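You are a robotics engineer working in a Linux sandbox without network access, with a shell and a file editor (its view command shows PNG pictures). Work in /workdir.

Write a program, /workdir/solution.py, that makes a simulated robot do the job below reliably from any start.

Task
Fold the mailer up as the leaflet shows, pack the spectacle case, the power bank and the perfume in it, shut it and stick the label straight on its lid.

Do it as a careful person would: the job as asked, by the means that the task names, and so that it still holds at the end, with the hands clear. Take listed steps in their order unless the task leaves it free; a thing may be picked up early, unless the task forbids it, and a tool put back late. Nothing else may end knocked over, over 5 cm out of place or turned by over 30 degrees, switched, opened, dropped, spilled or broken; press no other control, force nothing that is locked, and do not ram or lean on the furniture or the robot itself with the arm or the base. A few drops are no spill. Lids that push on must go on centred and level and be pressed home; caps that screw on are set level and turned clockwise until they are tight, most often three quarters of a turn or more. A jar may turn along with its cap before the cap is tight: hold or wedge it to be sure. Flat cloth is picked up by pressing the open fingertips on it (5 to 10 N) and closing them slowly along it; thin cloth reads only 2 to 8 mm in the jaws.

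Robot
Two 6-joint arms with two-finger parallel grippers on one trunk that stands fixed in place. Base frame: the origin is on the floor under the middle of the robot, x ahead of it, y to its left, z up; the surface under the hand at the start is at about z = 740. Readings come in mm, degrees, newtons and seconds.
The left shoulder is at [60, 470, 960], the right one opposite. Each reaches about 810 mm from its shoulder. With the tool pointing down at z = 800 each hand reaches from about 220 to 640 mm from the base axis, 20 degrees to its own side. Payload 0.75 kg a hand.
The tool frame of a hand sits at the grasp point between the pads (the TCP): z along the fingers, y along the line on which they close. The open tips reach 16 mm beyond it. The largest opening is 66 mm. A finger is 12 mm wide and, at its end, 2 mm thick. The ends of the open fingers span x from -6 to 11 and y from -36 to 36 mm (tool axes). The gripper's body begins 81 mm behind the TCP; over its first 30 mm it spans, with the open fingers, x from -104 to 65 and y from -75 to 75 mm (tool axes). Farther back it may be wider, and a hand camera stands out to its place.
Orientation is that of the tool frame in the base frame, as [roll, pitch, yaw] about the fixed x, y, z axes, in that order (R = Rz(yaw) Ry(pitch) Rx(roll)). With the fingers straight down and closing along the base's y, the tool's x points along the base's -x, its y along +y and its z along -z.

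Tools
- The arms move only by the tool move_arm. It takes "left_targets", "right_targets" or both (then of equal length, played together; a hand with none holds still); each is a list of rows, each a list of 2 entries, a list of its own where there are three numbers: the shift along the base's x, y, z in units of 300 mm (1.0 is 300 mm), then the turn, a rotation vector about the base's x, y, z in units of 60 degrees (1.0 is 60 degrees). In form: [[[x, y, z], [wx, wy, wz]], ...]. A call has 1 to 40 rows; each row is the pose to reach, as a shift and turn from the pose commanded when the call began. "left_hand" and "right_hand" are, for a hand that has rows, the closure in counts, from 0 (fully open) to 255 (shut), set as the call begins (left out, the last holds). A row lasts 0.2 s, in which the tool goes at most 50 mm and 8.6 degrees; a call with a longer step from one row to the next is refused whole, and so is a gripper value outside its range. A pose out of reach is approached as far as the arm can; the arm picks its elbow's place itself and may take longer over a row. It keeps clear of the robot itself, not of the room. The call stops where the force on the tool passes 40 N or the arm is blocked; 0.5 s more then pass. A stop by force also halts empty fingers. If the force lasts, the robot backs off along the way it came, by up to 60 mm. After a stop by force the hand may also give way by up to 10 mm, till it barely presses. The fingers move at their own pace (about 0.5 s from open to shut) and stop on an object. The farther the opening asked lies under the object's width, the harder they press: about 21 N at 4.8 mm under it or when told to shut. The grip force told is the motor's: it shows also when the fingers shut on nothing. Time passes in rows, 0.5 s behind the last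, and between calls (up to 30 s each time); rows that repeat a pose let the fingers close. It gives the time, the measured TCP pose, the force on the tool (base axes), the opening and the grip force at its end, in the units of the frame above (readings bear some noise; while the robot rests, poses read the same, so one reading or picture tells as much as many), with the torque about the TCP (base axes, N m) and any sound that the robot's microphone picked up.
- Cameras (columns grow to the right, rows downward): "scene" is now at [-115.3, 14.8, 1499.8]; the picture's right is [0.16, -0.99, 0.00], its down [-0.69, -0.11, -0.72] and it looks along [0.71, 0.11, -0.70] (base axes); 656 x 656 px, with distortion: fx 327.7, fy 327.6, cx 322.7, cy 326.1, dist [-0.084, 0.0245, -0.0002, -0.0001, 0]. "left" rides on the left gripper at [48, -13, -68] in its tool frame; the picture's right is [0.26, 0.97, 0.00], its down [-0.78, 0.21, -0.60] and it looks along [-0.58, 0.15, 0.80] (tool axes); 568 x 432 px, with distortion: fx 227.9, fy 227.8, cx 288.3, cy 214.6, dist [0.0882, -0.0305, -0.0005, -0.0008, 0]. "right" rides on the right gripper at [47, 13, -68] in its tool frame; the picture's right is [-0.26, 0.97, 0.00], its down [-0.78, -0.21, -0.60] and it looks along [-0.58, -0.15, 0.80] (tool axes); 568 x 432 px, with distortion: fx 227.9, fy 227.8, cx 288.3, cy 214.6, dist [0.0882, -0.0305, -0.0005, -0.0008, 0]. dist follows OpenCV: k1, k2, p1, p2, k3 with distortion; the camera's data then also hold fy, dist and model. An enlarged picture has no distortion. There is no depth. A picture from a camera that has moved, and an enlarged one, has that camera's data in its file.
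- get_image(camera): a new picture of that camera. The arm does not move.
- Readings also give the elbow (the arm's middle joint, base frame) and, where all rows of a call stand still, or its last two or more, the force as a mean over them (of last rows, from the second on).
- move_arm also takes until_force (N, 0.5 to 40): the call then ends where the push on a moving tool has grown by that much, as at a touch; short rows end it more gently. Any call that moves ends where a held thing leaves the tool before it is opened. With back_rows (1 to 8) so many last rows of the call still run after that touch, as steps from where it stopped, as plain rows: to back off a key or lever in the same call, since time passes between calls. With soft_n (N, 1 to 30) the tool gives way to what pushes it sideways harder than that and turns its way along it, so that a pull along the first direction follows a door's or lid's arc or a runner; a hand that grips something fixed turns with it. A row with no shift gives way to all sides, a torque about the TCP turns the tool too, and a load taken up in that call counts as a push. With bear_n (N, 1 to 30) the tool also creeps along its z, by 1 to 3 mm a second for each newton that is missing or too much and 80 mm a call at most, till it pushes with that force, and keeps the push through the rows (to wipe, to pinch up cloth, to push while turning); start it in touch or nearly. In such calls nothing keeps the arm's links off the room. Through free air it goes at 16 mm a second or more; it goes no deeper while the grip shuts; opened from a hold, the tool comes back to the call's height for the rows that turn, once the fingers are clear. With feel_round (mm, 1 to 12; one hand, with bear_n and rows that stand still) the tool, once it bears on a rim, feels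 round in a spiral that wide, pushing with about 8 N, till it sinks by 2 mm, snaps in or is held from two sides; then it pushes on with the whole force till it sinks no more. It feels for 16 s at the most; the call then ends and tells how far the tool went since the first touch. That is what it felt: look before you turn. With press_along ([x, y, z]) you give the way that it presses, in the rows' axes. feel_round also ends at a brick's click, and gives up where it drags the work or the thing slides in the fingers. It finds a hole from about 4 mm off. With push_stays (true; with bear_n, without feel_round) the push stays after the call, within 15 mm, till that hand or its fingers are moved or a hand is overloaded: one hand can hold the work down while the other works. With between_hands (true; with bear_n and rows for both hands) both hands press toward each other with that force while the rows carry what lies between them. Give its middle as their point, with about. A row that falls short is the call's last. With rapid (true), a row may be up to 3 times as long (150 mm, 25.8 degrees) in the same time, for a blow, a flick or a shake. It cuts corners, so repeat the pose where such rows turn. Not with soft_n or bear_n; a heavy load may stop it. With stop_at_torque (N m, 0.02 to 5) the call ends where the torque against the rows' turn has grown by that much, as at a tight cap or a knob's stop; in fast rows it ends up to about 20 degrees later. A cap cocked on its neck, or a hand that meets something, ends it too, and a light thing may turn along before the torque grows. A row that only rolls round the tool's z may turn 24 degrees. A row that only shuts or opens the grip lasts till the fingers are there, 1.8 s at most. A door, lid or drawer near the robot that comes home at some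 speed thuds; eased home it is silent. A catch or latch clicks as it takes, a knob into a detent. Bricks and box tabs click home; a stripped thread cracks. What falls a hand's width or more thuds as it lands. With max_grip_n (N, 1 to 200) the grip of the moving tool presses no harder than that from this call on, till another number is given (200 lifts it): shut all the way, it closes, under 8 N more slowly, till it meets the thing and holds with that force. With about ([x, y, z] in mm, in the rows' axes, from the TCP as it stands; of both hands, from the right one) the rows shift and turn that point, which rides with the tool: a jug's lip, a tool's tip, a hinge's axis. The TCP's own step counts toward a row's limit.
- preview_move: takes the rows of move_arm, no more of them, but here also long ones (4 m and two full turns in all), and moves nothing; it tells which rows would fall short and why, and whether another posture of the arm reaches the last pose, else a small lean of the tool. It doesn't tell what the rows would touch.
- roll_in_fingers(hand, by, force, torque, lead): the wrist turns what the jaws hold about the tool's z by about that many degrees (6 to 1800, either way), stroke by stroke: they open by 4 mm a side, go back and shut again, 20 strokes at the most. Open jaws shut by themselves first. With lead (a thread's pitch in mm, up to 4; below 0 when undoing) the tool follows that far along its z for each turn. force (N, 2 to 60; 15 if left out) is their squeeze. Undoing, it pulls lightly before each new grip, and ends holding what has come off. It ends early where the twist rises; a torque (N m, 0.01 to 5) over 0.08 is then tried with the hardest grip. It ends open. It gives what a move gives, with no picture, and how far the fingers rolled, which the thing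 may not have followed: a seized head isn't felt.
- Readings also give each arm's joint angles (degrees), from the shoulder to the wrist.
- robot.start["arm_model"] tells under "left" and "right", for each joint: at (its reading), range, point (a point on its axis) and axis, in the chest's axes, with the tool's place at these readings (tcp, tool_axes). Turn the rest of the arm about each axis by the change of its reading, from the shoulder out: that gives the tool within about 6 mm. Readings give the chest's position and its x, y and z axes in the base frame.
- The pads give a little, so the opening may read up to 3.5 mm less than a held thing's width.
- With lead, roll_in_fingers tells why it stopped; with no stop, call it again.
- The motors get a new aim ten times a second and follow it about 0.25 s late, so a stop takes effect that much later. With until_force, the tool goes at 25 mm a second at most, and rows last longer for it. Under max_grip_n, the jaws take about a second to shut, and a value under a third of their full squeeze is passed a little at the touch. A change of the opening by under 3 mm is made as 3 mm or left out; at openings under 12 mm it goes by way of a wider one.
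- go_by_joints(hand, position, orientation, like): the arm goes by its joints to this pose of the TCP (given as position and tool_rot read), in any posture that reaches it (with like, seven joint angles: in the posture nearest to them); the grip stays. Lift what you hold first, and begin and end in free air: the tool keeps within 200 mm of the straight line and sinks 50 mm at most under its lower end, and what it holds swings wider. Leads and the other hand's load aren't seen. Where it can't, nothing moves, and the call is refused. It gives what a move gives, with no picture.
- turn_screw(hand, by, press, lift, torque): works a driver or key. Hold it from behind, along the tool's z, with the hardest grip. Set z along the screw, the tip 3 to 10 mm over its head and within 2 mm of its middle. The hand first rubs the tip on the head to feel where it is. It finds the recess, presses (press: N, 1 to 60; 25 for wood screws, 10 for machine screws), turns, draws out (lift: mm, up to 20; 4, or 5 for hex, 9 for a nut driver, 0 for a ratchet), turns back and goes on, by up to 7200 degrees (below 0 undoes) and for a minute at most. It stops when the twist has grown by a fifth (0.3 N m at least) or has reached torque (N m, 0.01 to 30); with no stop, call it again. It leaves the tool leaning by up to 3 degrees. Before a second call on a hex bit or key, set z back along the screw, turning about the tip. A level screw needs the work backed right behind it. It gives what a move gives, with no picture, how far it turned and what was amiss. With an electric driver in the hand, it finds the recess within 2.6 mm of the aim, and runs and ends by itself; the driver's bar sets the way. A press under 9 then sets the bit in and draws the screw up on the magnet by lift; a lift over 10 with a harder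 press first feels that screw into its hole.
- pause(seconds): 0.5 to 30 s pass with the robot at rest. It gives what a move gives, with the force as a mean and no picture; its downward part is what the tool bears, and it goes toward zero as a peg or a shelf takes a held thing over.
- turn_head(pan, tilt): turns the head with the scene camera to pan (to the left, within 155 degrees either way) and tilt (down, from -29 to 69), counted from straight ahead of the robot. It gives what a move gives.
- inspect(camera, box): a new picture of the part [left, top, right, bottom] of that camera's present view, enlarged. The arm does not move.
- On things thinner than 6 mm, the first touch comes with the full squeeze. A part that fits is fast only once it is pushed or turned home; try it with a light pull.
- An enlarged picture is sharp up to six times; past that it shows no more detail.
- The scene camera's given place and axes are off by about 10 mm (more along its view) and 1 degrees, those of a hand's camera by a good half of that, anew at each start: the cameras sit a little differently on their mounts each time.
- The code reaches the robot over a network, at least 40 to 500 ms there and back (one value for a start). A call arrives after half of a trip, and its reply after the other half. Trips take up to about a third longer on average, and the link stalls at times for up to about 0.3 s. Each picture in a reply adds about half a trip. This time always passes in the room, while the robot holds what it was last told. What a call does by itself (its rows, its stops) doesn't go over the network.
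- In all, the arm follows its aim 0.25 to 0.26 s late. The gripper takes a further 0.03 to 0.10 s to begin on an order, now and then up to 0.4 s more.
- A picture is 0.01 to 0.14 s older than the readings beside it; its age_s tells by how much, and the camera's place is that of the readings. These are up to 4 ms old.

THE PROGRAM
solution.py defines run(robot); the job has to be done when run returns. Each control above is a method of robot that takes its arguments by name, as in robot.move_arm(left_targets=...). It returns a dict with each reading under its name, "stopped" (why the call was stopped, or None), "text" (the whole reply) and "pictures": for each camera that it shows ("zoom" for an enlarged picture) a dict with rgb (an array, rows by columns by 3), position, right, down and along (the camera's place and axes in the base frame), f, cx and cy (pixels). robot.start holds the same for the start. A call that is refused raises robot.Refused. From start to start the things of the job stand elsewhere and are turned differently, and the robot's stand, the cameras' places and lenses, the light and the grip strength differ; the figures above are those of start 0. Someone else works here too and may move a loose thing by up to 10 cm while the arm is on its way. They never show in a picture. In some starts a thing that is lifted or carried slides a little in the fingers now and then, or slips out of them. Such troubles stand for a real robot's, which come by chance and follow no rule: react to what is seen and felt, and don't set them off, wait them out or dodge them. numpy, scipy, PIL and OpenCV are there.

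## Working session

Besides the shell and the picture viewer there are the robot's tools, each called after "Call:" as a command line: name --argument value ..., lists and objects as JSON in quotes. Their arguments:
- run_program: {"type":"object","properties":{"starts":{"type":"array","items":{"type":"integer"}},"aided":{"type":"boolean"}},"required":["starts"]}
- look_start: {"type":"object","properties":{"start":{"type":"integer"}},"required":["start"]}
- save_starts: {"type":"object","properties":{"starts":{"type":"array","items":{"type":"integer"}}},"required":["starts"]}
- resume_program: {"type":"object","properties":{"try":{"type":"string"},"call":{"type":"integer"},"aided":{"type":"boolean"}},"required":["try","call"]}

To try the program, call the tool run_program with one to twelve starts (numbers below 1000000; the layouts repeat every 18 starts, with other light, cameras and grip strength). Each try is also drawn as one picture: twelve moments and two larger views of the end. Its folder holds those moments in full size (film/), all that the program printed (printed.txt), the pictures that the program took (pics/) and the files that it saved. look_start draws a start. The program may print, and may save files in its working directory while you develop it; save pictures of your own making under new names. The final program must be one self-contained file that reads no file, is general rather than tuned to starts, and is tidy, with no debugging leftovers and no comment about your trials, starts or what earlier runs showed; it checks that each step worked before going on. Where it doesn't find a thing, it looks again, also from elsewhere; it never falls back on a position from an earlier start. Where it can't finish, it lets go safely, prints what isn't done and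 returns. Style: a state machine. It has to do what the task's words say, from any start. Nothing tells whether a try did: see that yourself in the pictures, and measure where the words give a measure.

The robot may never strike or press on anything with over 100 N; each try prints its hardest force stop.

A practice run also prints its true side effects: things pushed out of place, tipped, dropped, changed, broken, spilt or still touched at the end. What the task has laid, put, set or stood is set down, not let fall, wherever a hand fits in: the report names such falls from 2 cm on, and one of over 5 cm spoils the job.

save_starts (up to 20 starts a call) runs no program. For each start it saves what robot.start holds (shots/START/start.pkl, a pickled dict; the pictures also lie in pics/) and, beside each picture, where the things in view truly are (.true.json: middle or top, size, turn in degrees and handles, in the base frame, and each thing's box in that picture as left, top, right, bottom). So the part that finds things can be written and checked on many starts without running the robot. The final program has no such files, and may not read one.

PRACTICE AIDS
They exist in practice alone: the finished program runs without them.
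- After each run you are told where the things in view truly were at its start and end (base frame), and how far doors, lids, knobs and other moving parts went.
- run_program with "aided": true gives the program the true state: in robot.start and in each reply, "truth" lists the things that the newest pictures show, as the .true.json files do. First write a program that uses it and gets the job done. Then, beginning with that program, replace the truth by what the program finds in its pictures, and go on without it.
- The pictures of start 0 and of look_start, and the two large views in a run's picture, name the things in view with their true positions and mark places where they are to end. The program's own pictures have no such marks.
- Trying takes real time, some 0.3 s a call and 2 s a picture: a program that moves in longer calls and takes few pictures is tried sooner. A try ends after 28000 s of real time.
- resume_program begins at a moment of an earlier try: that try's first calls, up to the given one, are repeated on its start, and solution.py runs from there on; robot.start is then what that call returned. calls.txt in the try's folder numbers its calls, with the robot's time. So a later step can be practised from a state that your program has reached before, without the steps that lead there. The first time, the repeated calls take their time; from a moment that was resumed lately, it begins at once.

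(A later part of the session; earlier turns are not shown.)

```bash
cd /workdir/dev; cat core.py hand.py
```

```text
"""Folds the mailer, packs it, shuts it and labels it."""
from collections import namedtuple
from itertools import takewhile

import cv2
import numpy as np
from scipy.ndimage import map_coordinates
from scipy.optimize import least_squares
from scipy.spatial.transform import Rotation

HANDS = ("left", "right")
SIDE = {"left": 1, "right": -1}
OTHER = {"left": "right", "right": "left"}
TABLE = 740.0
UP = np.array([0.0, 0.0, 1.0])
DOWN = np.diag([-1.0, 1.0, -1.0])
OPEN, SHUT = 66.0, 0.0


class Trouble(Exception):
    """A step did not work."""


class Halt(Trouble):
    """A move was stopped or fell short."""


# ---------------------------------------------------------------- geometry

def vec(*values):
    return np.array(values, float)


def unit(v):
    v = np.asarray(v, float)
    return v / np.linalg.norm(v)


def rot(v):
    """Rotation matrix of a rotation vector in degrees."""
    return cv2.Rodrigues(np.radians(np.asarray(v, float)))[0]


def rotvec(R):
    return np.degrees(Rotation.from_matrix(R).as_rotvec())


def Rx(a):
    c, s = np.cos(np.radians(a)), np.sin(np.radians(a))
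    return np.array([[1, 0, 0], [0, c, -s], [0, s, c]])


def Ry(a):
    c, s = np.cos(np.radians(a)), np.sin(np.radians(a))
    return np.array([[c, 0, s], [0, 1, 0], [-s, 0, c]])


def Rz(a):
    c, s = np.cos(np.radians(a)), np.sin(np.radians(a))
    return np.array([[c, -s, 0], [s, c, 0], [0, 0, 1]])


def wrap(a, period=360.0):
    return (a + period / 2) % period - period / 2


def leaning(heading, lean, roll=0.0):
    """Tool axes with the fingers leaning from straight down toward a heading; at roll 0 the jaws are level."""
    return Rz(heading) @ Ry(-lean) @ DOWN @ Rz(roll)


def axes(along, closing):
    """Tool axes from the way that the fingers point and the way of the tool's y."""
    z = unit(along)
    y = unit(closing - z * (closing @ z))
    return np.column_stack([np.cross(y, z), y, z])


# ---------------------------------------------------------------- arms

UPPER_ARM, FOREARM, HAND_LENGTH = vec(59.55, 0, 300), 300.0, 199.75
JOINT_RANGE = np.array([[-175, 175], [-104, 70], [2, 178], [-175, 175], [-105, 126], [-175, 175]], float)
JOINT_LAG = vec(0.1, 0.7, 0.4, 0.2, 0.2, 0.22)       # degrees by which a moving joint trails its command
JOINT_GIVE = vec(0.8, 0.215, 0.27, 0.5, 0.27, 1.0)   # degrees by which it gives for each N m
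TIP = vec(0, 0, 16)
Row = namedtuple("Row", "aim q way push command")


def shoulder(hand):
    return vec(60, 470 * SIDE[hand], 960)


def links(hand, q):
    """Elbow, wrist, TCP and tool axes of the ideal arm."""
    s = -SIDE[hand]
    upper = Rz(s * q[0]) @ Ry(q[1])
    fore = upper @ Ry(q[2])
    tool = fore @ Rz(s * q[3]) @ Ry(q[4]) @ Rz(s * q[5])
    elbow = shoulder(hand) + upper @ UPPER_ARM
    wrist = elbow + fore[:, 2] * FOREARM
    return elbow, wrist, wrist + tool[:, 2] * HAND_LENGTH, tool


def solve_joints(hand, p, R, like=None):
    """Joint angles of the ideal arm for a TCP pose, or None where it is too far."""
    s = -SIDE[hand]
    w = p - R[:, 2] * HAND_LENGTH - shoulder(hand)
    out, far, upper = np.hypot(w[0], w[1]), np.linalg.norm(w), np.linalg.norm(UPPER_ARM)
    if not 60 < far < upper + FOREARM:
        return None
    lift = np.arctan2(out, w[2]) - np.arccos((upper ** 2 + far ** 2 - FOREARM ** 2) / (2 * upper * far))
    fore = np.degrees(np.arctan2(out - upper * np.sin(lift), w[2] - upper * np.cos(lift)))
    turn = np.degrees(np.arctan2(w[1], w[0]))
    pitch = np.degrees(lift - np.arctan2(UPPER_ARM[0], UPPER_ARM[2]))
    M = (Rz(turn) @ Ry(fore)).T @ R
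    a, b, c = np.degrees([np.arctan2(M[1, 2], M[0, 2]), np.arccos(np.clip(M[2, 2], -1, 1)),
                          np.arctan2(M[2, 1], -M[2, 0])])
    both = [wrap(vec(s * turn, pitch, fore - pitch, s * (a + flip), b * (1 - flip / 90), s * (c + flip)))
            for flip in (0, 180)]
    return both[0] if like is None else min(both, key=lambda q: np.abs(q - like).sum())


def joint_loads(hand, q, push):
    """Torques (N m) about the joints from the arm's weight, and those that make the fingertips exert a force."""
    elbow, wrist, p, R = links(hand, q)
    s, root = -SIDE[hand], shoulder(hand)
    base = Rz(s * q[0])
    axis = np.array([s * UP, base[:, 1], base[:, 1], s * unit(wrist - elbow),
                     (base @ Ry(q[1] + q[2]) @ Rz(s * q[3]))[:, 1], s * R[:, 2]])
    origin = np.array([root, root, elbow, wrist, wrist, wrist])
    masses = ((0.8, root + 0.7 * (elbow - root), 2), (0.75, elbow + 0.55 * (wrist - elbow), 3),
              (0.75, wrist + R @ vec(-8, 0, 95), 6))
    weight = sum(-9.81e-3 * kg * np.cross(axis, at - origin)[:, 2] * (np.arange(6) < joints) for kg, at, joints in masses)
    return weight, np.cross(axis, p + R @ TIP - origin) @ push / 1000


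class Arm:
    """One arm's readings, its commanded pose and the errors that lie between its readings and the truth."""

    def __init__(self, hand):
        self.hand = hand
        self.errors = np.zeros(17)      # joint zeros (6), shoulder shift (3) and tilt (2), camera shift (3) and turn (3)
        self.way = np.zeros(6)          # the way that each joint went last, -1 to 1
        self.sag = vec(0, 0.17, 0.17, 0.7, 0.6, 0)      # degrees by which a joint sinks for each N m of weight
        self.trim = np.zeros(3)
        self.push = np.zeros(3)         # the force that the fingertips are told to exert
        self.opening = OPEN
        self.read = self.q = self.force = self.gap = self.commanded = self.aim = self.aim_q = None

    def take(self, reply):
        R = Rotation.from_euler("xyz", reply[self.hand + "_tool_rot"], degrees=True).as_matrix()
        self.read = np.array(reply[self.hand + "_position"], float), R
        told = np.delete(np.array(reply[self.hand + "_joint angles"], float), 2)
        exact = solve_joints(self.hand, *self.read, like=told)
        self.q = exact if exact is not None and np.abs(exact - told).max() < 0.4 else told
        self.force = np.array(reply[self.hand + "_force"], float)
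        self.gap = reply[self.hand + "_finger_gap"]

    def pose(self, q=None, errors=None):
        """The true TCP pose at these readings."""
        e = self.errors if errors is None else errors
        p, R = links(self.hand, (self.q if q is None else q) + e[:6])[2:]
        tilt, root = rot([e[9], e[10], 0]), shoulder(self.hand)
        return root + e[6:9] + tilt @ (p - root), tilt @ R

    def point(self, offset=TIP):
        p, R = self.pose()
        return p + R @ offset

    def readings_for(self, p, R, like=None):
        """The joint readings at which the TCP truly has this pose, or None."""
        e, root = self.errors, shoulder(self.hand)
        tilt = rot([e[9], e[10], 0])
        q = solve_joints(self.hand, root + tilt.T @ (p - e[6:9] - root), tilt.T @ R, like)
        return None if q is None else q - e[:6]

    def command_for(self, q, way, push):
        """The pose to command so that the joints come to these readings."""
        weight, load = joint_loads(self.hand, q, push)
        return links(self.hand, q + way * JOINT_LAG - weight * self.sag + load * JOINT_GIVE)[2:]

    def row_after(self, last, aim, push):
        q = self.readings_for(aim[0] + self.trim, aim[1], last.q)
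        if q is None or np.abs(q - last.q).max() > 60 or (np.abs(q - JOINT_RANGE.mean(1)) > np.ptp(JOINT_RANGE, axis=1) / 2 - 2).any():
            raise Trouble(f"the {self.hand} hand does not reach")
        strain = joint_loads(self.hand, q, push - last.push)[1] * JOINT_GIVE
        way = np.clip(last.way + (q - last.q + strain) / 0.25, -1, 1)
        return Row(aim, q, way, push, self.command_for(q, way, push))

    def start_over(self):
        """Aims at where the tool is, as the robot does after a stop."""
        self.commanded, self.aim, self.aim_q = self.read, self.pose(), self.q
        self.way, self.trim, self.push = np.zeros(6), np.zeros(3), np.zeros(3)

    def learn_sag(self):
        """After a move through free air, learns from where the shoulder and the elbow came to rest."""
        weight = joint_loads(self.hand, self.q, np.zeros(3))[0]
        for joint in (1, 2):
            if abs(self.way[joint]) == 1 and weight[joint] > 2:
                self.sag[joint] += 0.3 * np.clip((self.q - self.aim_q)[joint] / weight[joint], -0.2, 0.2)

    def room(self, p, R):
        """How many degrees the joints keep from their ends and from a straight wrist or elbow."""
        q = self.readings_for(p, R)
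        if q is None:
            return -99.0
        return min((q - JOINT_RANGE[:, 0]).min(), (JOINT_RANGE[:, 1] - q).min(), q[4] - 8, q[2] - 18)


def span(a, b, step, turn):
    """How many steps of these sizes lie between two poses."""
    return max(np.linalg.norm(b[0] - a[0]) / step, np.linalg.norm(rotvec(b[1] @ a[1].T)) / turn)


def between(a, b, t, pivot=np.zeros(3)):
    """A pose between two, with a point of the tool on a straight line."""
    return pose_at((a[0] + a[1] @ pivot) * (1 - t) + (b[0] + b[1] @ pivot) * t, rot(rotvec(b[1] @ a[1].T) * t) @ a[1], pivot)


def pose_at(point, R, offset=TIP):
    """The TCP pose that puts a point of the tool at a place."""
    return np.asarray(point, float) - R @ offset, R


class Rig:
    """The robot, moved in true poses."""

    def __init__(self, robot):
        self.robot = robot
        self.arms = {hand: Arm(hand) for hand in HANDS}
        self.scene_error = np.zeros(6)
        self.scene = None
        self.reply = self.take(robot.start)

    def take(self, reply):
        for arm in self.arms.values():
            arm.take(reply)
        self.reply = reply
        return reply

    def jump(self, hand, pose):
        """Goes to a pose through free air by the joints, after which the commanded pose is known."""
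        arm = self.arms[hand]
        q = arm.readings_for(*pose)
        p, R = arm.command_for(q, np.zeros(6), np.zeros(3))
        angles = Rotation.from_matrix(R).as_euler("xyz", degrees=True)
        self.take(self.robot.go_by_joints(hand=hand, position=p.tolist(), orientation=angles.tolist(),
                                          like=np.insert(q, 2, 0).tolist()))
        arm.commanded, arm.aim, arm.aim_q = (p, R), pose, q
        arm.trim, arm.push, arm.way = np.zeros(3), np.zeros(3), np.zeros(6)

    def rows_for(self, paths, pushes, step, turn, pivot):
        """Cuts the paths into rows; a row gives for each hand the aim, its readings, way and push, and the command."""
        rows = [{hand: Row(arm.aim, arm.aim_q, arm.way, arm.push, arm.commanded)
                 for hand, arm in self.arms.items() if hand in paths}]
        for k in range(max(len(path) for path in paths.values())):
            start = rows[-1]
            goals = {hand: path[min(k, len(path) - 1)] for hand, path in paths.items()}
            push = {hand: pushes[hand][min(k, len(pushes[hand]) - 1)] for hand in paths}
            count = int(np.ceil(max(max(span(start[hand].aim, goal, step, turn), 1,
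                                        np.linalg.norm(push[hand] - start[hand].push) / 3)
                                    for hand, goal in goals.items())))
            for t in np.arange(1, count + 1) / count:
                last = rows[-1]
                row = {hand: self.arms[hand].row_after(last[hand], between(start[hand].aim, goal, t, pivot),
                                                       start[hand].push * (1 - t) + push[hand] * t)
                       for hand, goal in goals.items()}
                parts = int(max(span(last[hand].command, row[hand].command, 48, 8.3) for hand in row)) + 1
                rows += [{hand: row[hand]._replace(command=between(last[hand].command, row[hand].command, n / parts))
                          for hand in row} for n in range(1, parts + 1)]
        return rows[1:]

    def move(self, paths, step=40.0, turn=7.0, rest=0, grip=None, push=None, pivot=TIP, **options):
        """Moves hands along lists of true poses; push gives the force that a hand is to exert, or one for each pose."""
        pushes = {hand: np.atleast_2d((push or {}).get(hand, np.zeros(3))) for hand in paths}
        rows = self.rows_for(paths, pushes, step, turn, pivot)
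        rows += rows[-1:] * rest
        for hand, gap in (grip or {}).items():
            self.arms[hand].opening = gap
        while rows:
            count = sum(1 for _ in takewhile(lambda row: all(span(self.arms[hand].commanded, row[hand].command, 1e4, 160) < 1
                                                             for hand in row), rows[:40]))
            call, done, rows = dict(options), rows[:count], rows[count:]
            for hand in paths:
                p0, R0 = self.arms[hand].commanded
                call[hand + "_targets"] = [[((p - p0) / 300).tolist(), (rotvec(R @ R0.T) / 60).tolist()]
                                           for p, R in (row[hand].command for row in done)]
                call[hand + "_hand"] = round(255 * (1 - self.arms[hand].opening / OPEN))
            reply = self.take(self.robot.move_arm(**call))
            for hand, row in done[-1].items():
                arm = self.arms[hand]
                arm.aim, arm.aim_q, arm.way, arm.push, arm.commanded = row
            if reply["stopped"] or "out of reach" in reply["text"]:
                for arm in self.arms.values():
                    arm.start_over()
                raise Halt(reply["stopped"] or "a hand fell short of its way")

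    def by_joints(self, hand, pose):
        """Poses on the way to a pose on which all joints turn evenly."""
        arm = self.arms[hand]
        q = arm.readings_for(*pose)
        if q is None:
            raise Trouble(f"the {hand} hand does not reach")
        count = int(np.abs(q - arm.aim_q).max() / 12) + 1
        return [arm.pose(arm.aim_q + (q - arm.aim_q) * t) for t in np.arange(1, count + 1) / count]

    def go(self, hand, *poses, **options):
        for name in ("grip", "push"):
            if name in options:
                options[name] = {hand: options[name]}
        self.move({hand: list(poses)}, **options)

    def shift(self, hand, by, **options):
        p, R = self.arms[hand].aim
        self.go(hand, (p + by, R), **options)

    def grip(self, hand, opening, rest=2, **options):
        self.go(hand, self.arms[hand].aim, grip=opening, rest=rest, **options)

    def miss(self, hand, offset=TIP):
        """By how much a point of the tool falls short of its aim."""
        arm = self.arms[hand]
        return arm.aim[0] + arm.aim[1] @ offset - arm.point(offset)

    def settle(self, hand, offset=TIP, within=0.8, tries=3):
        """Trims the command in free air till the point is at its aim."""
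        arm = self.arms[hand]
        for _ in range(tries):
            miss = self.miss(hand, offset)
            if np.linalg.norm(miss) < within:
                break
            arm.trim = np.clip(arm.trim + 0.6 * miss, -6, 6)
            self.go(hand, arm.aim, rest=1)

    def look(self, camera, at=None, half=None):
        """A picture of a camera; with a point and a half width, an enlarged one of what lies round that point."""
        if at is None:
            view = View(self.robot.get_image(camera=camera)["pictures"][camera])
        else:
            middle = self.scene.project(at)
            size = half * self.scene.focal[0] / ((at - self.scene.pose[0]) @ self.scene.pose[1][:, 2])
            box = np.clip(np.r_[middle - size, middle + size], 0, self.scene.rgb.shape[0]).astype(int)
            view = View(self.robot.inspect(camera=camera, box=box.tolist())["pictures"]["zoom"])
        if camera == "scene":
            view.pose = moved(view.told, self.scene_error)
            if at is None:
                self.scene = view
        else:
            arm = self.arms[camera]
            p, R = arm.read
            view.hand, view.q, view.mount = camera, arm.q, (R.T @ (view.told[0] - p), R.T @ view.told[1])
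            view.pose = hand_camera(arm, view.q, view.mount)
        return view


# ---------------------------------------------------------------- a hand at the mailer

FINGER = vec(0, 34, 16)     # the tip of the open gripper's working finger


class Hand:
    """A hand at work on the mailer. It is told everything in the mailer's axes, as if it were the left hand."""

    def __init__(self, job, name):
        self.job, self.name, self.rig, self.arm = job, name, job.rig, job.rig.arms[name]
        self.mirror = MIRROR[name]

    def pose(self, point, R, offset=TIP):
        m, box = self.mirror, self.job.box
        return pose_at(box.at(m * point), box.R @ (m[:, None] * R * m), m * offset)

    def where(self, offset=TIP):
        return self.mirror * self.job.box.local(self.arm.point(self.mirror * offset))

    def go(self, *stops, offset=TIP, push=(0, 0, 0), braced=0.0, grip=None, **options):
        """Leads a point of the tool through stops, each a place and the tool's axes. With braced, the other hand
        pushes back with that share of the level push."""
        paths = {self.name: [self.pose(*stop, offset) for stop in stops]}
        pushes = {self.name: self.job.box.way(self.mirror * np.atleast_2d(push))}
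        if braced:
            other = self.rig.arms[OTHER[self.name]]
            paths[other.hand] = [other.aim]
            pushes[other.hand] = pushes[self.name] * vec(-braced, -braced, 0) + UP * other.push[2]
        self.rig.move(paths, pivot=self.mirror * offset, push=pushes, grip=None if grip is None else {self.name: grip},
                      **options)

    def travel(self, *stops, offset=TIP, **options):
        """Goes by the joints to the first stop and straight on through the others."""
        poses = [self.pose(*stop, offset) for stop in stops]
        self.rig.go(self.name, *self.rig.by_joints(self.name, poses[0]), *poses[1:], **options)

    def settle(self, offset=TIP):
        self.rig.settle(self.name, self.mirror * offset)

    def rise(self, height, **options):
        self.arm.trim = np.zeros(3)
        self.rig.shift(self.name, UP * max(0.0, TABLE + height - self.arm.aim[0][2]), **options)

    def hold(self, x, y, R, z=CARD + 1, force=12.0, grip=SHUT):
        """Presses the fingertips on the card."""
        self.travel(((x, y, z + 80), R), ((x, y, z + 7), R), grip=grip)
        self.go(((x, y, z), R), step=4)
        self.go(((x, y, z), R), push=(0, 0, -force))

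    def let_go(self, height=90.0):
        self.rig.shift(self.name, UP * 6, step=6)
        self.rise(height)
```

```bash
cd /workdir/dev; cat fold.py e22.py dev_st.py
```

```text
# ---------------------------------------------------------------- folding

def curve(table):
    """The function that joins the points of a table by straight lines."""
    return lambda x: np.interp(x, list(table), list(table.values()))


def arc(start, end, step=8.0):
    return np.linspace(start, end, int(abs(end - start) / step) + 2)


set_after = curve({8: 0, 20: 6, 56: 24, 104: 54, 166: 90})      # the angle that a crease keeps after a fold


class Crease:
    """A point on a crease, with the way out along the unfolded panel, that panel's inner normal and the crease's length."""

    def __init__(self, origin, out, length, up=UP):
        self.origin, self.out, self.length, self.up = vec(*origin), vec(*out), length, vec(*up)

    def turn(self, angle):
        return rot(np.cross(self.out, self.up) * angle)

    def point(self, angle, radius, behind=0.0):
        """A point of the folded panel, or this far behind its middle plane."""
        return self.origin + self.turn(angle) @ (self.out * radius - self.up * behind)

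    def carry(self, angle, point):
        return self.origin + self.turn(angle) @ (point - self.origin)

    def polar(self, point):
        """The angle and the radius at which a point lies."""
        out, up = (point - self.origin) @ self.out, (point - self.origin) @ self.up
        return vec(np.degrees(np.arctan2(up, out)), np.hypot(out, up))

    def force(self, angle, radius, inward=0.0):
        """The force that folds the panel on, together with one toward the crease."""
        return self.turn(angle) @ (self.up * self.length * (0.5 + angle / 140) / radius - self.out * inward)

    def fork(self, lean, side=1):
        """Tool axes for an open gripper whose working finger is the outer one; its tip leans toward the crease."""
        return self.turn(-lean) @ axes(-self.up, self.out * side)


def back(y):
    return Crease((59, y, CARD / 2), (1, 0, 0), 190)


def front(y):
    return Crease((-59, y, CARD / 2), (-1, 0, 0), 190)


def flank(x):
    return Crease((x, 98, CARD / 2), (0, 1, 0), 120)


INNER = FINGER * [1, -1, 1]     # the tip of the other finger


class Folder(Setup):
    """Folds the blank up."""

    def __init__(self, robot):
        super().__init__(robot)
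        self.left, self.right = self.hands = [Hand(self, name) for name in HANDS]

    def drag(self, goal):
        """Slides the mailer to a place with a hand on each side flap."""
        rig, start = self.rig, self.box
        R, spot = leaning(-60, 12), vec(40, 140, CARD + 2)

        def both(point, force=0.0, **options):
            rig.move({hand.name: [hand.pose(point, R)] for hand in self.hands},
                     push=dict.fromkeys(HANDS, -force * UP), **options)

        rig.move({hand.name: rig.by_joints(hand.name, hand.pose(spot + vec(0, 30, 90), R)) for hand in self.hands},
                 grip=dict.fromkeys(HANDS, SHUT))
        both(spot + UP * 6)
        both(spot, 6, step=4)
        by = vec(*(goal.origin - start.origin)[:2], goal.angle - start.angle)
        paths = {name: [] for name in HANDS}
        for share in np.linspace(0.25, 1, 4):
            self.box = start.changed(by * share)
            for hand in self.hands:
                paths[hand.name].append(hand.pose(spot, R))
        rig.move(paths, step=10, push={name: -7 * UP + 4 * unit(paths[name][-1][0] - self.arms[name].aim[0])
                                       for name in HANDS})
        both(spot, 4)
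        both(spot + UP * 6, step=6)
        both(spot + vec(0, 50, 100))

    def clear(self, *hands):
        """Takes hands out of the scene camera's way."""
        self.rig.move({hand.name: self.rig.by_joints(hand.name, pose_at(vec(self.box.origin[0] - 20, SIDE[hand.name] * 300, 900),
                                                                        Rz(SIDE[hand.name] * -90) @ Ry(-20) @ DOWN @ Rz(SIDE[hand.name] * -90)))
                       for hand in hands or self.hands})

    def pry(self, hand, crease, radius, pinch, height, slant=0.0, side=1):
        """Raises a flat panel by pressing a fingertip against its edge, whose normal is turned by slant. Gives the
        height to which the edge came along."""
        normal, finger = Rz(slant) @ crease.out, FINGER * [1, side, 1]

        def stop(t, out=1.0, up=0.0):
            point = crease.point(t, radius) + crease.turn(t) @ normal * out
            return point + UP * (level - CARD / 2 + up), Rz(slant) @ crease.fork(15 - 0.2 * t, side)

        def outside():
            point = hand.where(finger) + UP * (CARD / 2 - level)
            t = crease.polar(point)[0]
            return (point - crease.point(t, radius)) @ crease.turn(t) @ normal

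        level = 0.5
        hand.travel(stop(0, 7, 70), stop(0, 7, 8), offset=finger, grip=OPEN)
        hand.settle(finger)
        hand.go(stop(0, 7), offset=finger, push=-4 * UP, step=4)
        level = hand.where(finger)[2]
        hand.go(stop(0), offset=finger, push=-pinch / 2 * normal - 5.5 * UP, step=3, braced=0.7)
        hand.go(stop(0), offset=finger, push=-pinch * normal - 7 * UP, step=3, braced=0.7)
        edge, reached, log = outside(), 0.0, []
        for lift in (0, 2, *range(5, height + 30, 5)):
            t = np.degrees(min(lift, reached + 10) / radius)
            lifting = (crease.force(t, radius) + UP * (1.5 + 0.5 * max(0, lift - reached - 10))) * min(1, 0.3 + lift / 8)
            hand.go(stop(t, edge), offset=finger, step=9, braced=0.7, push=lifting - crease.turn(t) @ normal * pinch)
            log.append((hand.where(finger)[2] - level, outside() - edge))
            if abs(outside() - edge) > 4:
                break
            reached = hand.where(finger)[2] - level
            if reached > height:
                break
        say('   pry level', level, 'edge', edge, np.array(log).T)
        self.mark('pried', hand, finger)
        hand.go(stop(t, 3), stop(t * 0.6, 14), offset=finger, step=12, braced=0.7)
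        return reached

    def sweep(self, hand, crease, start, end, radius, tool, side=1):
        """Folds a raised panel on with a fingertip behind it. The fingertip's radius and the tool's axes go by the angle."""
        finger = FINGER * [1, side, 1]

        def stop(t, out=0.0, up=0.0):
            return crease.point(t, radius(t) + out, min(3, t / 5)) + UP * up, tool(t)

        hand.travel(stop(start, 12, 10), stop(start, 12), offset=finger, grip=OPEN)
        hand.settle(finger)
        hand.go(stop(start), offset=finger, step=8)
        self.mark('under', hand, finger)
        hand.go(*map(stop, arc(start, end)), offset=finger, step=radius(end) / 7, rest=1, braced=0.7,
                push=[crease.force(t, radius(t), np.interp(t, (25, 50), (4, 0))) for t in arc(start, end)])
        self.mark('swept', hand, finger)
        return stop

    # The back wall

    def raise_back_wall(self):
        hand, crease = self.left, back(110)
        turn, pitch, lean = curve({20: 20, 70: 0}), curve({10: 22, 70: 0}), curve({0: 8, 30: 18})
        self.right.hold(-30, -16, leaning(-85, 35, 180), force=15)
        self.pry(hand, crease, 163.6, 9, 41, 20)
        stop = self.sweep(hand, crease, 1, 97, curve({0: 158, 20: 153, 40: 146, 90: 125}),
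                          lambda t: Rz(turn(t)) @ Ry(pitch(t)) @ leaning(-90, lean(t)))
        hand.go(*map(stop, arc(97, 35, 14)[1:]), offset=FINGER, step=30, braced=0.7)
        self.rig.shift(hand.name, self.box.way(20, 45, 20))
        self.right.let_go()
        self.mark('back', hand, bw=35)

    # The front wall

    def wall_grip(self):
        """The stop at which a hand pinches the upright front wall."""
        return front(45).point(90, 20), leaning(-90, 25, 180)

    def raise_front_wall(self):
        hand, crease = self.left, front(30)

        def tool(t):
            return crease.turn(t - 90) @ leaning(-90, 15)

        self.right.hold(35, 40, leaning(-90, 40, -135), force=18)
        self.pry(hand, front(-25), 62.5, 12, 30, side=-1)
        self.sweep(hand, crease, 1, 64, curve({0: 57, 30: 52, 64: 38}), lambda t: tool(np.interp(t, (20, 64), (70, 64))), -1)
        hand.go((crease.point(64, 36), tool(64)), grip=SHUT, step=12, rest=2, braced=0.7)
        self.mark('pinched', hand, fw=64)
        self.right.let_go(130)
        self.clear(self.right)
        self.box = Place(355, self.box.origin[1], 0)
        hand.go((crease.point(90, 36), tool(90)), step=10, push=-3 * UP)
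        hand.go(*[(crease.point(t, 36), tool(t)) for t in arc(90, 134)], step=8, push=-8 * UP)
        self.mark('bent', hand, fw=134)
        for opening, t, steep in ((16, 136, 122), (40, 142, 100), (OPEN, 150, 75)):
            finger = vec(0, -opening / 2 - 1, 16)
            hand.go((crease.point(t, 36, 2.5), tool(steep)), offset=finger, grip=opening, push=-8 * UP)
        hand.go(*[(crease.point(t, 33, 2.5), tool(70)) for t in (158, 166, 174)], offset=INNER, push=-10 * UP, rest=1)
        self.mark('over', hand, INNER, fw=170)
        hand.go(*[(crease.point(t, 32, 2.5), tool(75)) for t in arc(174, 80, 16)], offset=INNER, step=14)
        hand.go((crease.point(90, 36), tool(90)), step=12)
        self.mark('released', hand, fw=90)
        self.rig.grip(hand.name, SHUT)
        self.box = Place(395, self.box.origin[1], 0)
        hand.go((crease.point(90, 36), tool(90)), step=15, push=-2 * UP)
        self.mark('squared', hand, fw=90)
        hand.go((crease.point(90, 36), tool(90)), grip=30, rest=1)
        hand.rise(120)

    def pinch(self, hand):
        self.rig.grip(hand.name, SHUT)
        hand.go(self.wall_grip(), push=-14 * UP)

    def take_front_wall(self, hand):
        point, R = self.wall_grip()
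        hand.travel((point - R[:, 2] * 70, R), (point, R), grip=30)
        hand.settle()
        self.pinch(hand)

    def leave_front_wall(self, hand):
        point, R = self.wall_grip()
        hand.go((point, R), grip=30, rest=1)
        hand.go((point - R[:, 2] * 80, R))

    # The ears

    def fold_front_ear(self, hand):
        """Leads the ear round with the inner finger and squeezes it against the wall."""
        crease, R = Crease((-59, 95, 30), (0, 1, 0), 57, up=(1, 0, 0)), leaning(-90, 24)
        start = crease.point(-35, 42)
        hand.travel((start + UP * 70, R), (start, R), offset=FINGER, grip=OPEN)
        hand.go(*[(crease.point(t, 37), R) for t in arc(-30, 140, 16)], offset=FINGER, step=12)
        self.mark('led', hand, FINGER)
        hand.go(((-56, 64, 30), R), grip=12, rest=2, step=8)
        self.mark('squeezed', hand)
        hand.go(*[(crease.point(t, 37), R) for t in arc(140, 60, 20)], (crease.point(60, 37) + UP * 70, R), offset=FINGER,
                grip=OPEN, step=16)
        self.mark('ear', hand, **{hand.name[0] + 'fe': 90})

    def fold_back_ear(self, hand, rest):
        """Sweeps the ear up and over with the outer finger, following the wall as it gives."""
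        wall, radius = curve({0: rest, 40: rest + 5, 90: rest, 170: rest - 8}), curve({0: 47, 40: 42, 90: 36, 170: 38})

        def crease(t):
            return Crease(back(95).point(wall(t), 30), (0, 1, 0), 57, up=back(0).turn(wall(t)) @ UP)

        def stop(t, by=(0, 0, 0)):
            return crease(t).point(t, radius(t), 4) + by, Ry(-12) @ flank(0).fork(curve({0: 22, 90: 10, 170: 18})(t))

        hand.travel(stop(0, (0, 20, 80)), stop(0, (0, 20, -2)), offset=FINGER, grip=OPEN)
        hand.go(stop(0, (0, 0, -2)), offset=FINGER, step=10)
        self.mark('under', hand, FINGER)
        hand.go(*map(stop, arc(0, 174, 12)), offset=FINGER, step=9, rest=1, push=[crease(t).force(t, 40) for t in arc(0, 174, 12)])
        self.mark('over', hand, FINGER)
        hand.go(*map(stop, arc(174, 70, 20)), stop(70, (0, 10, 70)), offset=FINGER, step=16)
        self.mark('ear', hand, **{hand.name[0] + 'be': 90})
SKIP={'under','pried'}
@guarded
def run(robot):
    j=JOB[0]=Folder(robot); rig=j.rig; restore(j); L,R=j.hands
    j.raise_front_wall(); j.clear(); truth_box(j); checkpoint('g')
    j.take_front_wall(L)
    j.fold_front_ear(R); j.fold_back_ear(R,now('back wall',30)); checkpoint('h')
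    j.take_front_wall(R); j.leave_front_wall(L)
    j.fold_front_ear(L); j.fold_back_ear(L,now('back wall',30)); checkpoint('i')
def st(tag,h,off=TIP,names=None,at=(20,0,50,230)):
    j=JOB[0]; snap(tag,*at); say(tag,h.name[0],h.where(off),'F',h.mirror*(j.box.R.T@h.arm.force),'g',h.arm.gap,angles(names),true_mailer(),'t',TRUTH['mailer']['tilt'])
def cam(tag,h,off=TIP,box=(150,60,450,290),names=None):
    j=JOB[0]; r=j.robot.inspect(camera=h.name,box=list(box)); LOG.append(dict(name=str(tag),pic=r['pictures']['zoom']))
def true_place():
    T=TRUTH; m=T['mailer']; c=np.array(m['centre'][:2]); a=m['yaw']+90; d=[]
    for n,(X,Y) in {'mailer left outer wall':(0,98),'mailer right outer wall':(0,-98),'mailer front wall':(-59,0),'mailer back wall':(59,0)}.items():
        if n in T and T[n]['t']==m['t']: p=np.array(T[n]['pivot'][:2])-c; d.append(wrap(np.degrees(np.arctan2(p[1],p[0])-np.arctan2(Y,X))-a))
    return vec(*c,a+np.clip(np.mean(d),-.5,.5) if d else a)
def truth_box(j):
    snap('truth',20,0,40,260); t=true_place()
    if not hasattr(j,'bias'): j.bias=vec(*j.box.origin[:2],j.box.angle)-t
    j.box=Place(*(t+j.bias)); say('box',t+j.bias,angles())
def now(name,default=0): return TRUTH['mailer '+name]['now']
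SKIP=set()
def _mark(j,tag,h,off=TIP,**k):
    if tag not in SKIP or k: st(tag,h,off)
    for n,t in TRUTH.items():
        ab=''.join(w[0] for w in n.split()[1:])+('' if n!='mailer lid' else 'id')
        if ab in k and t['t']==NOW[0] and abs(t['now']-k[ab])>28: raise Trouble(f'{n} is {t["now"]}')
Folder.mark=_mark
```

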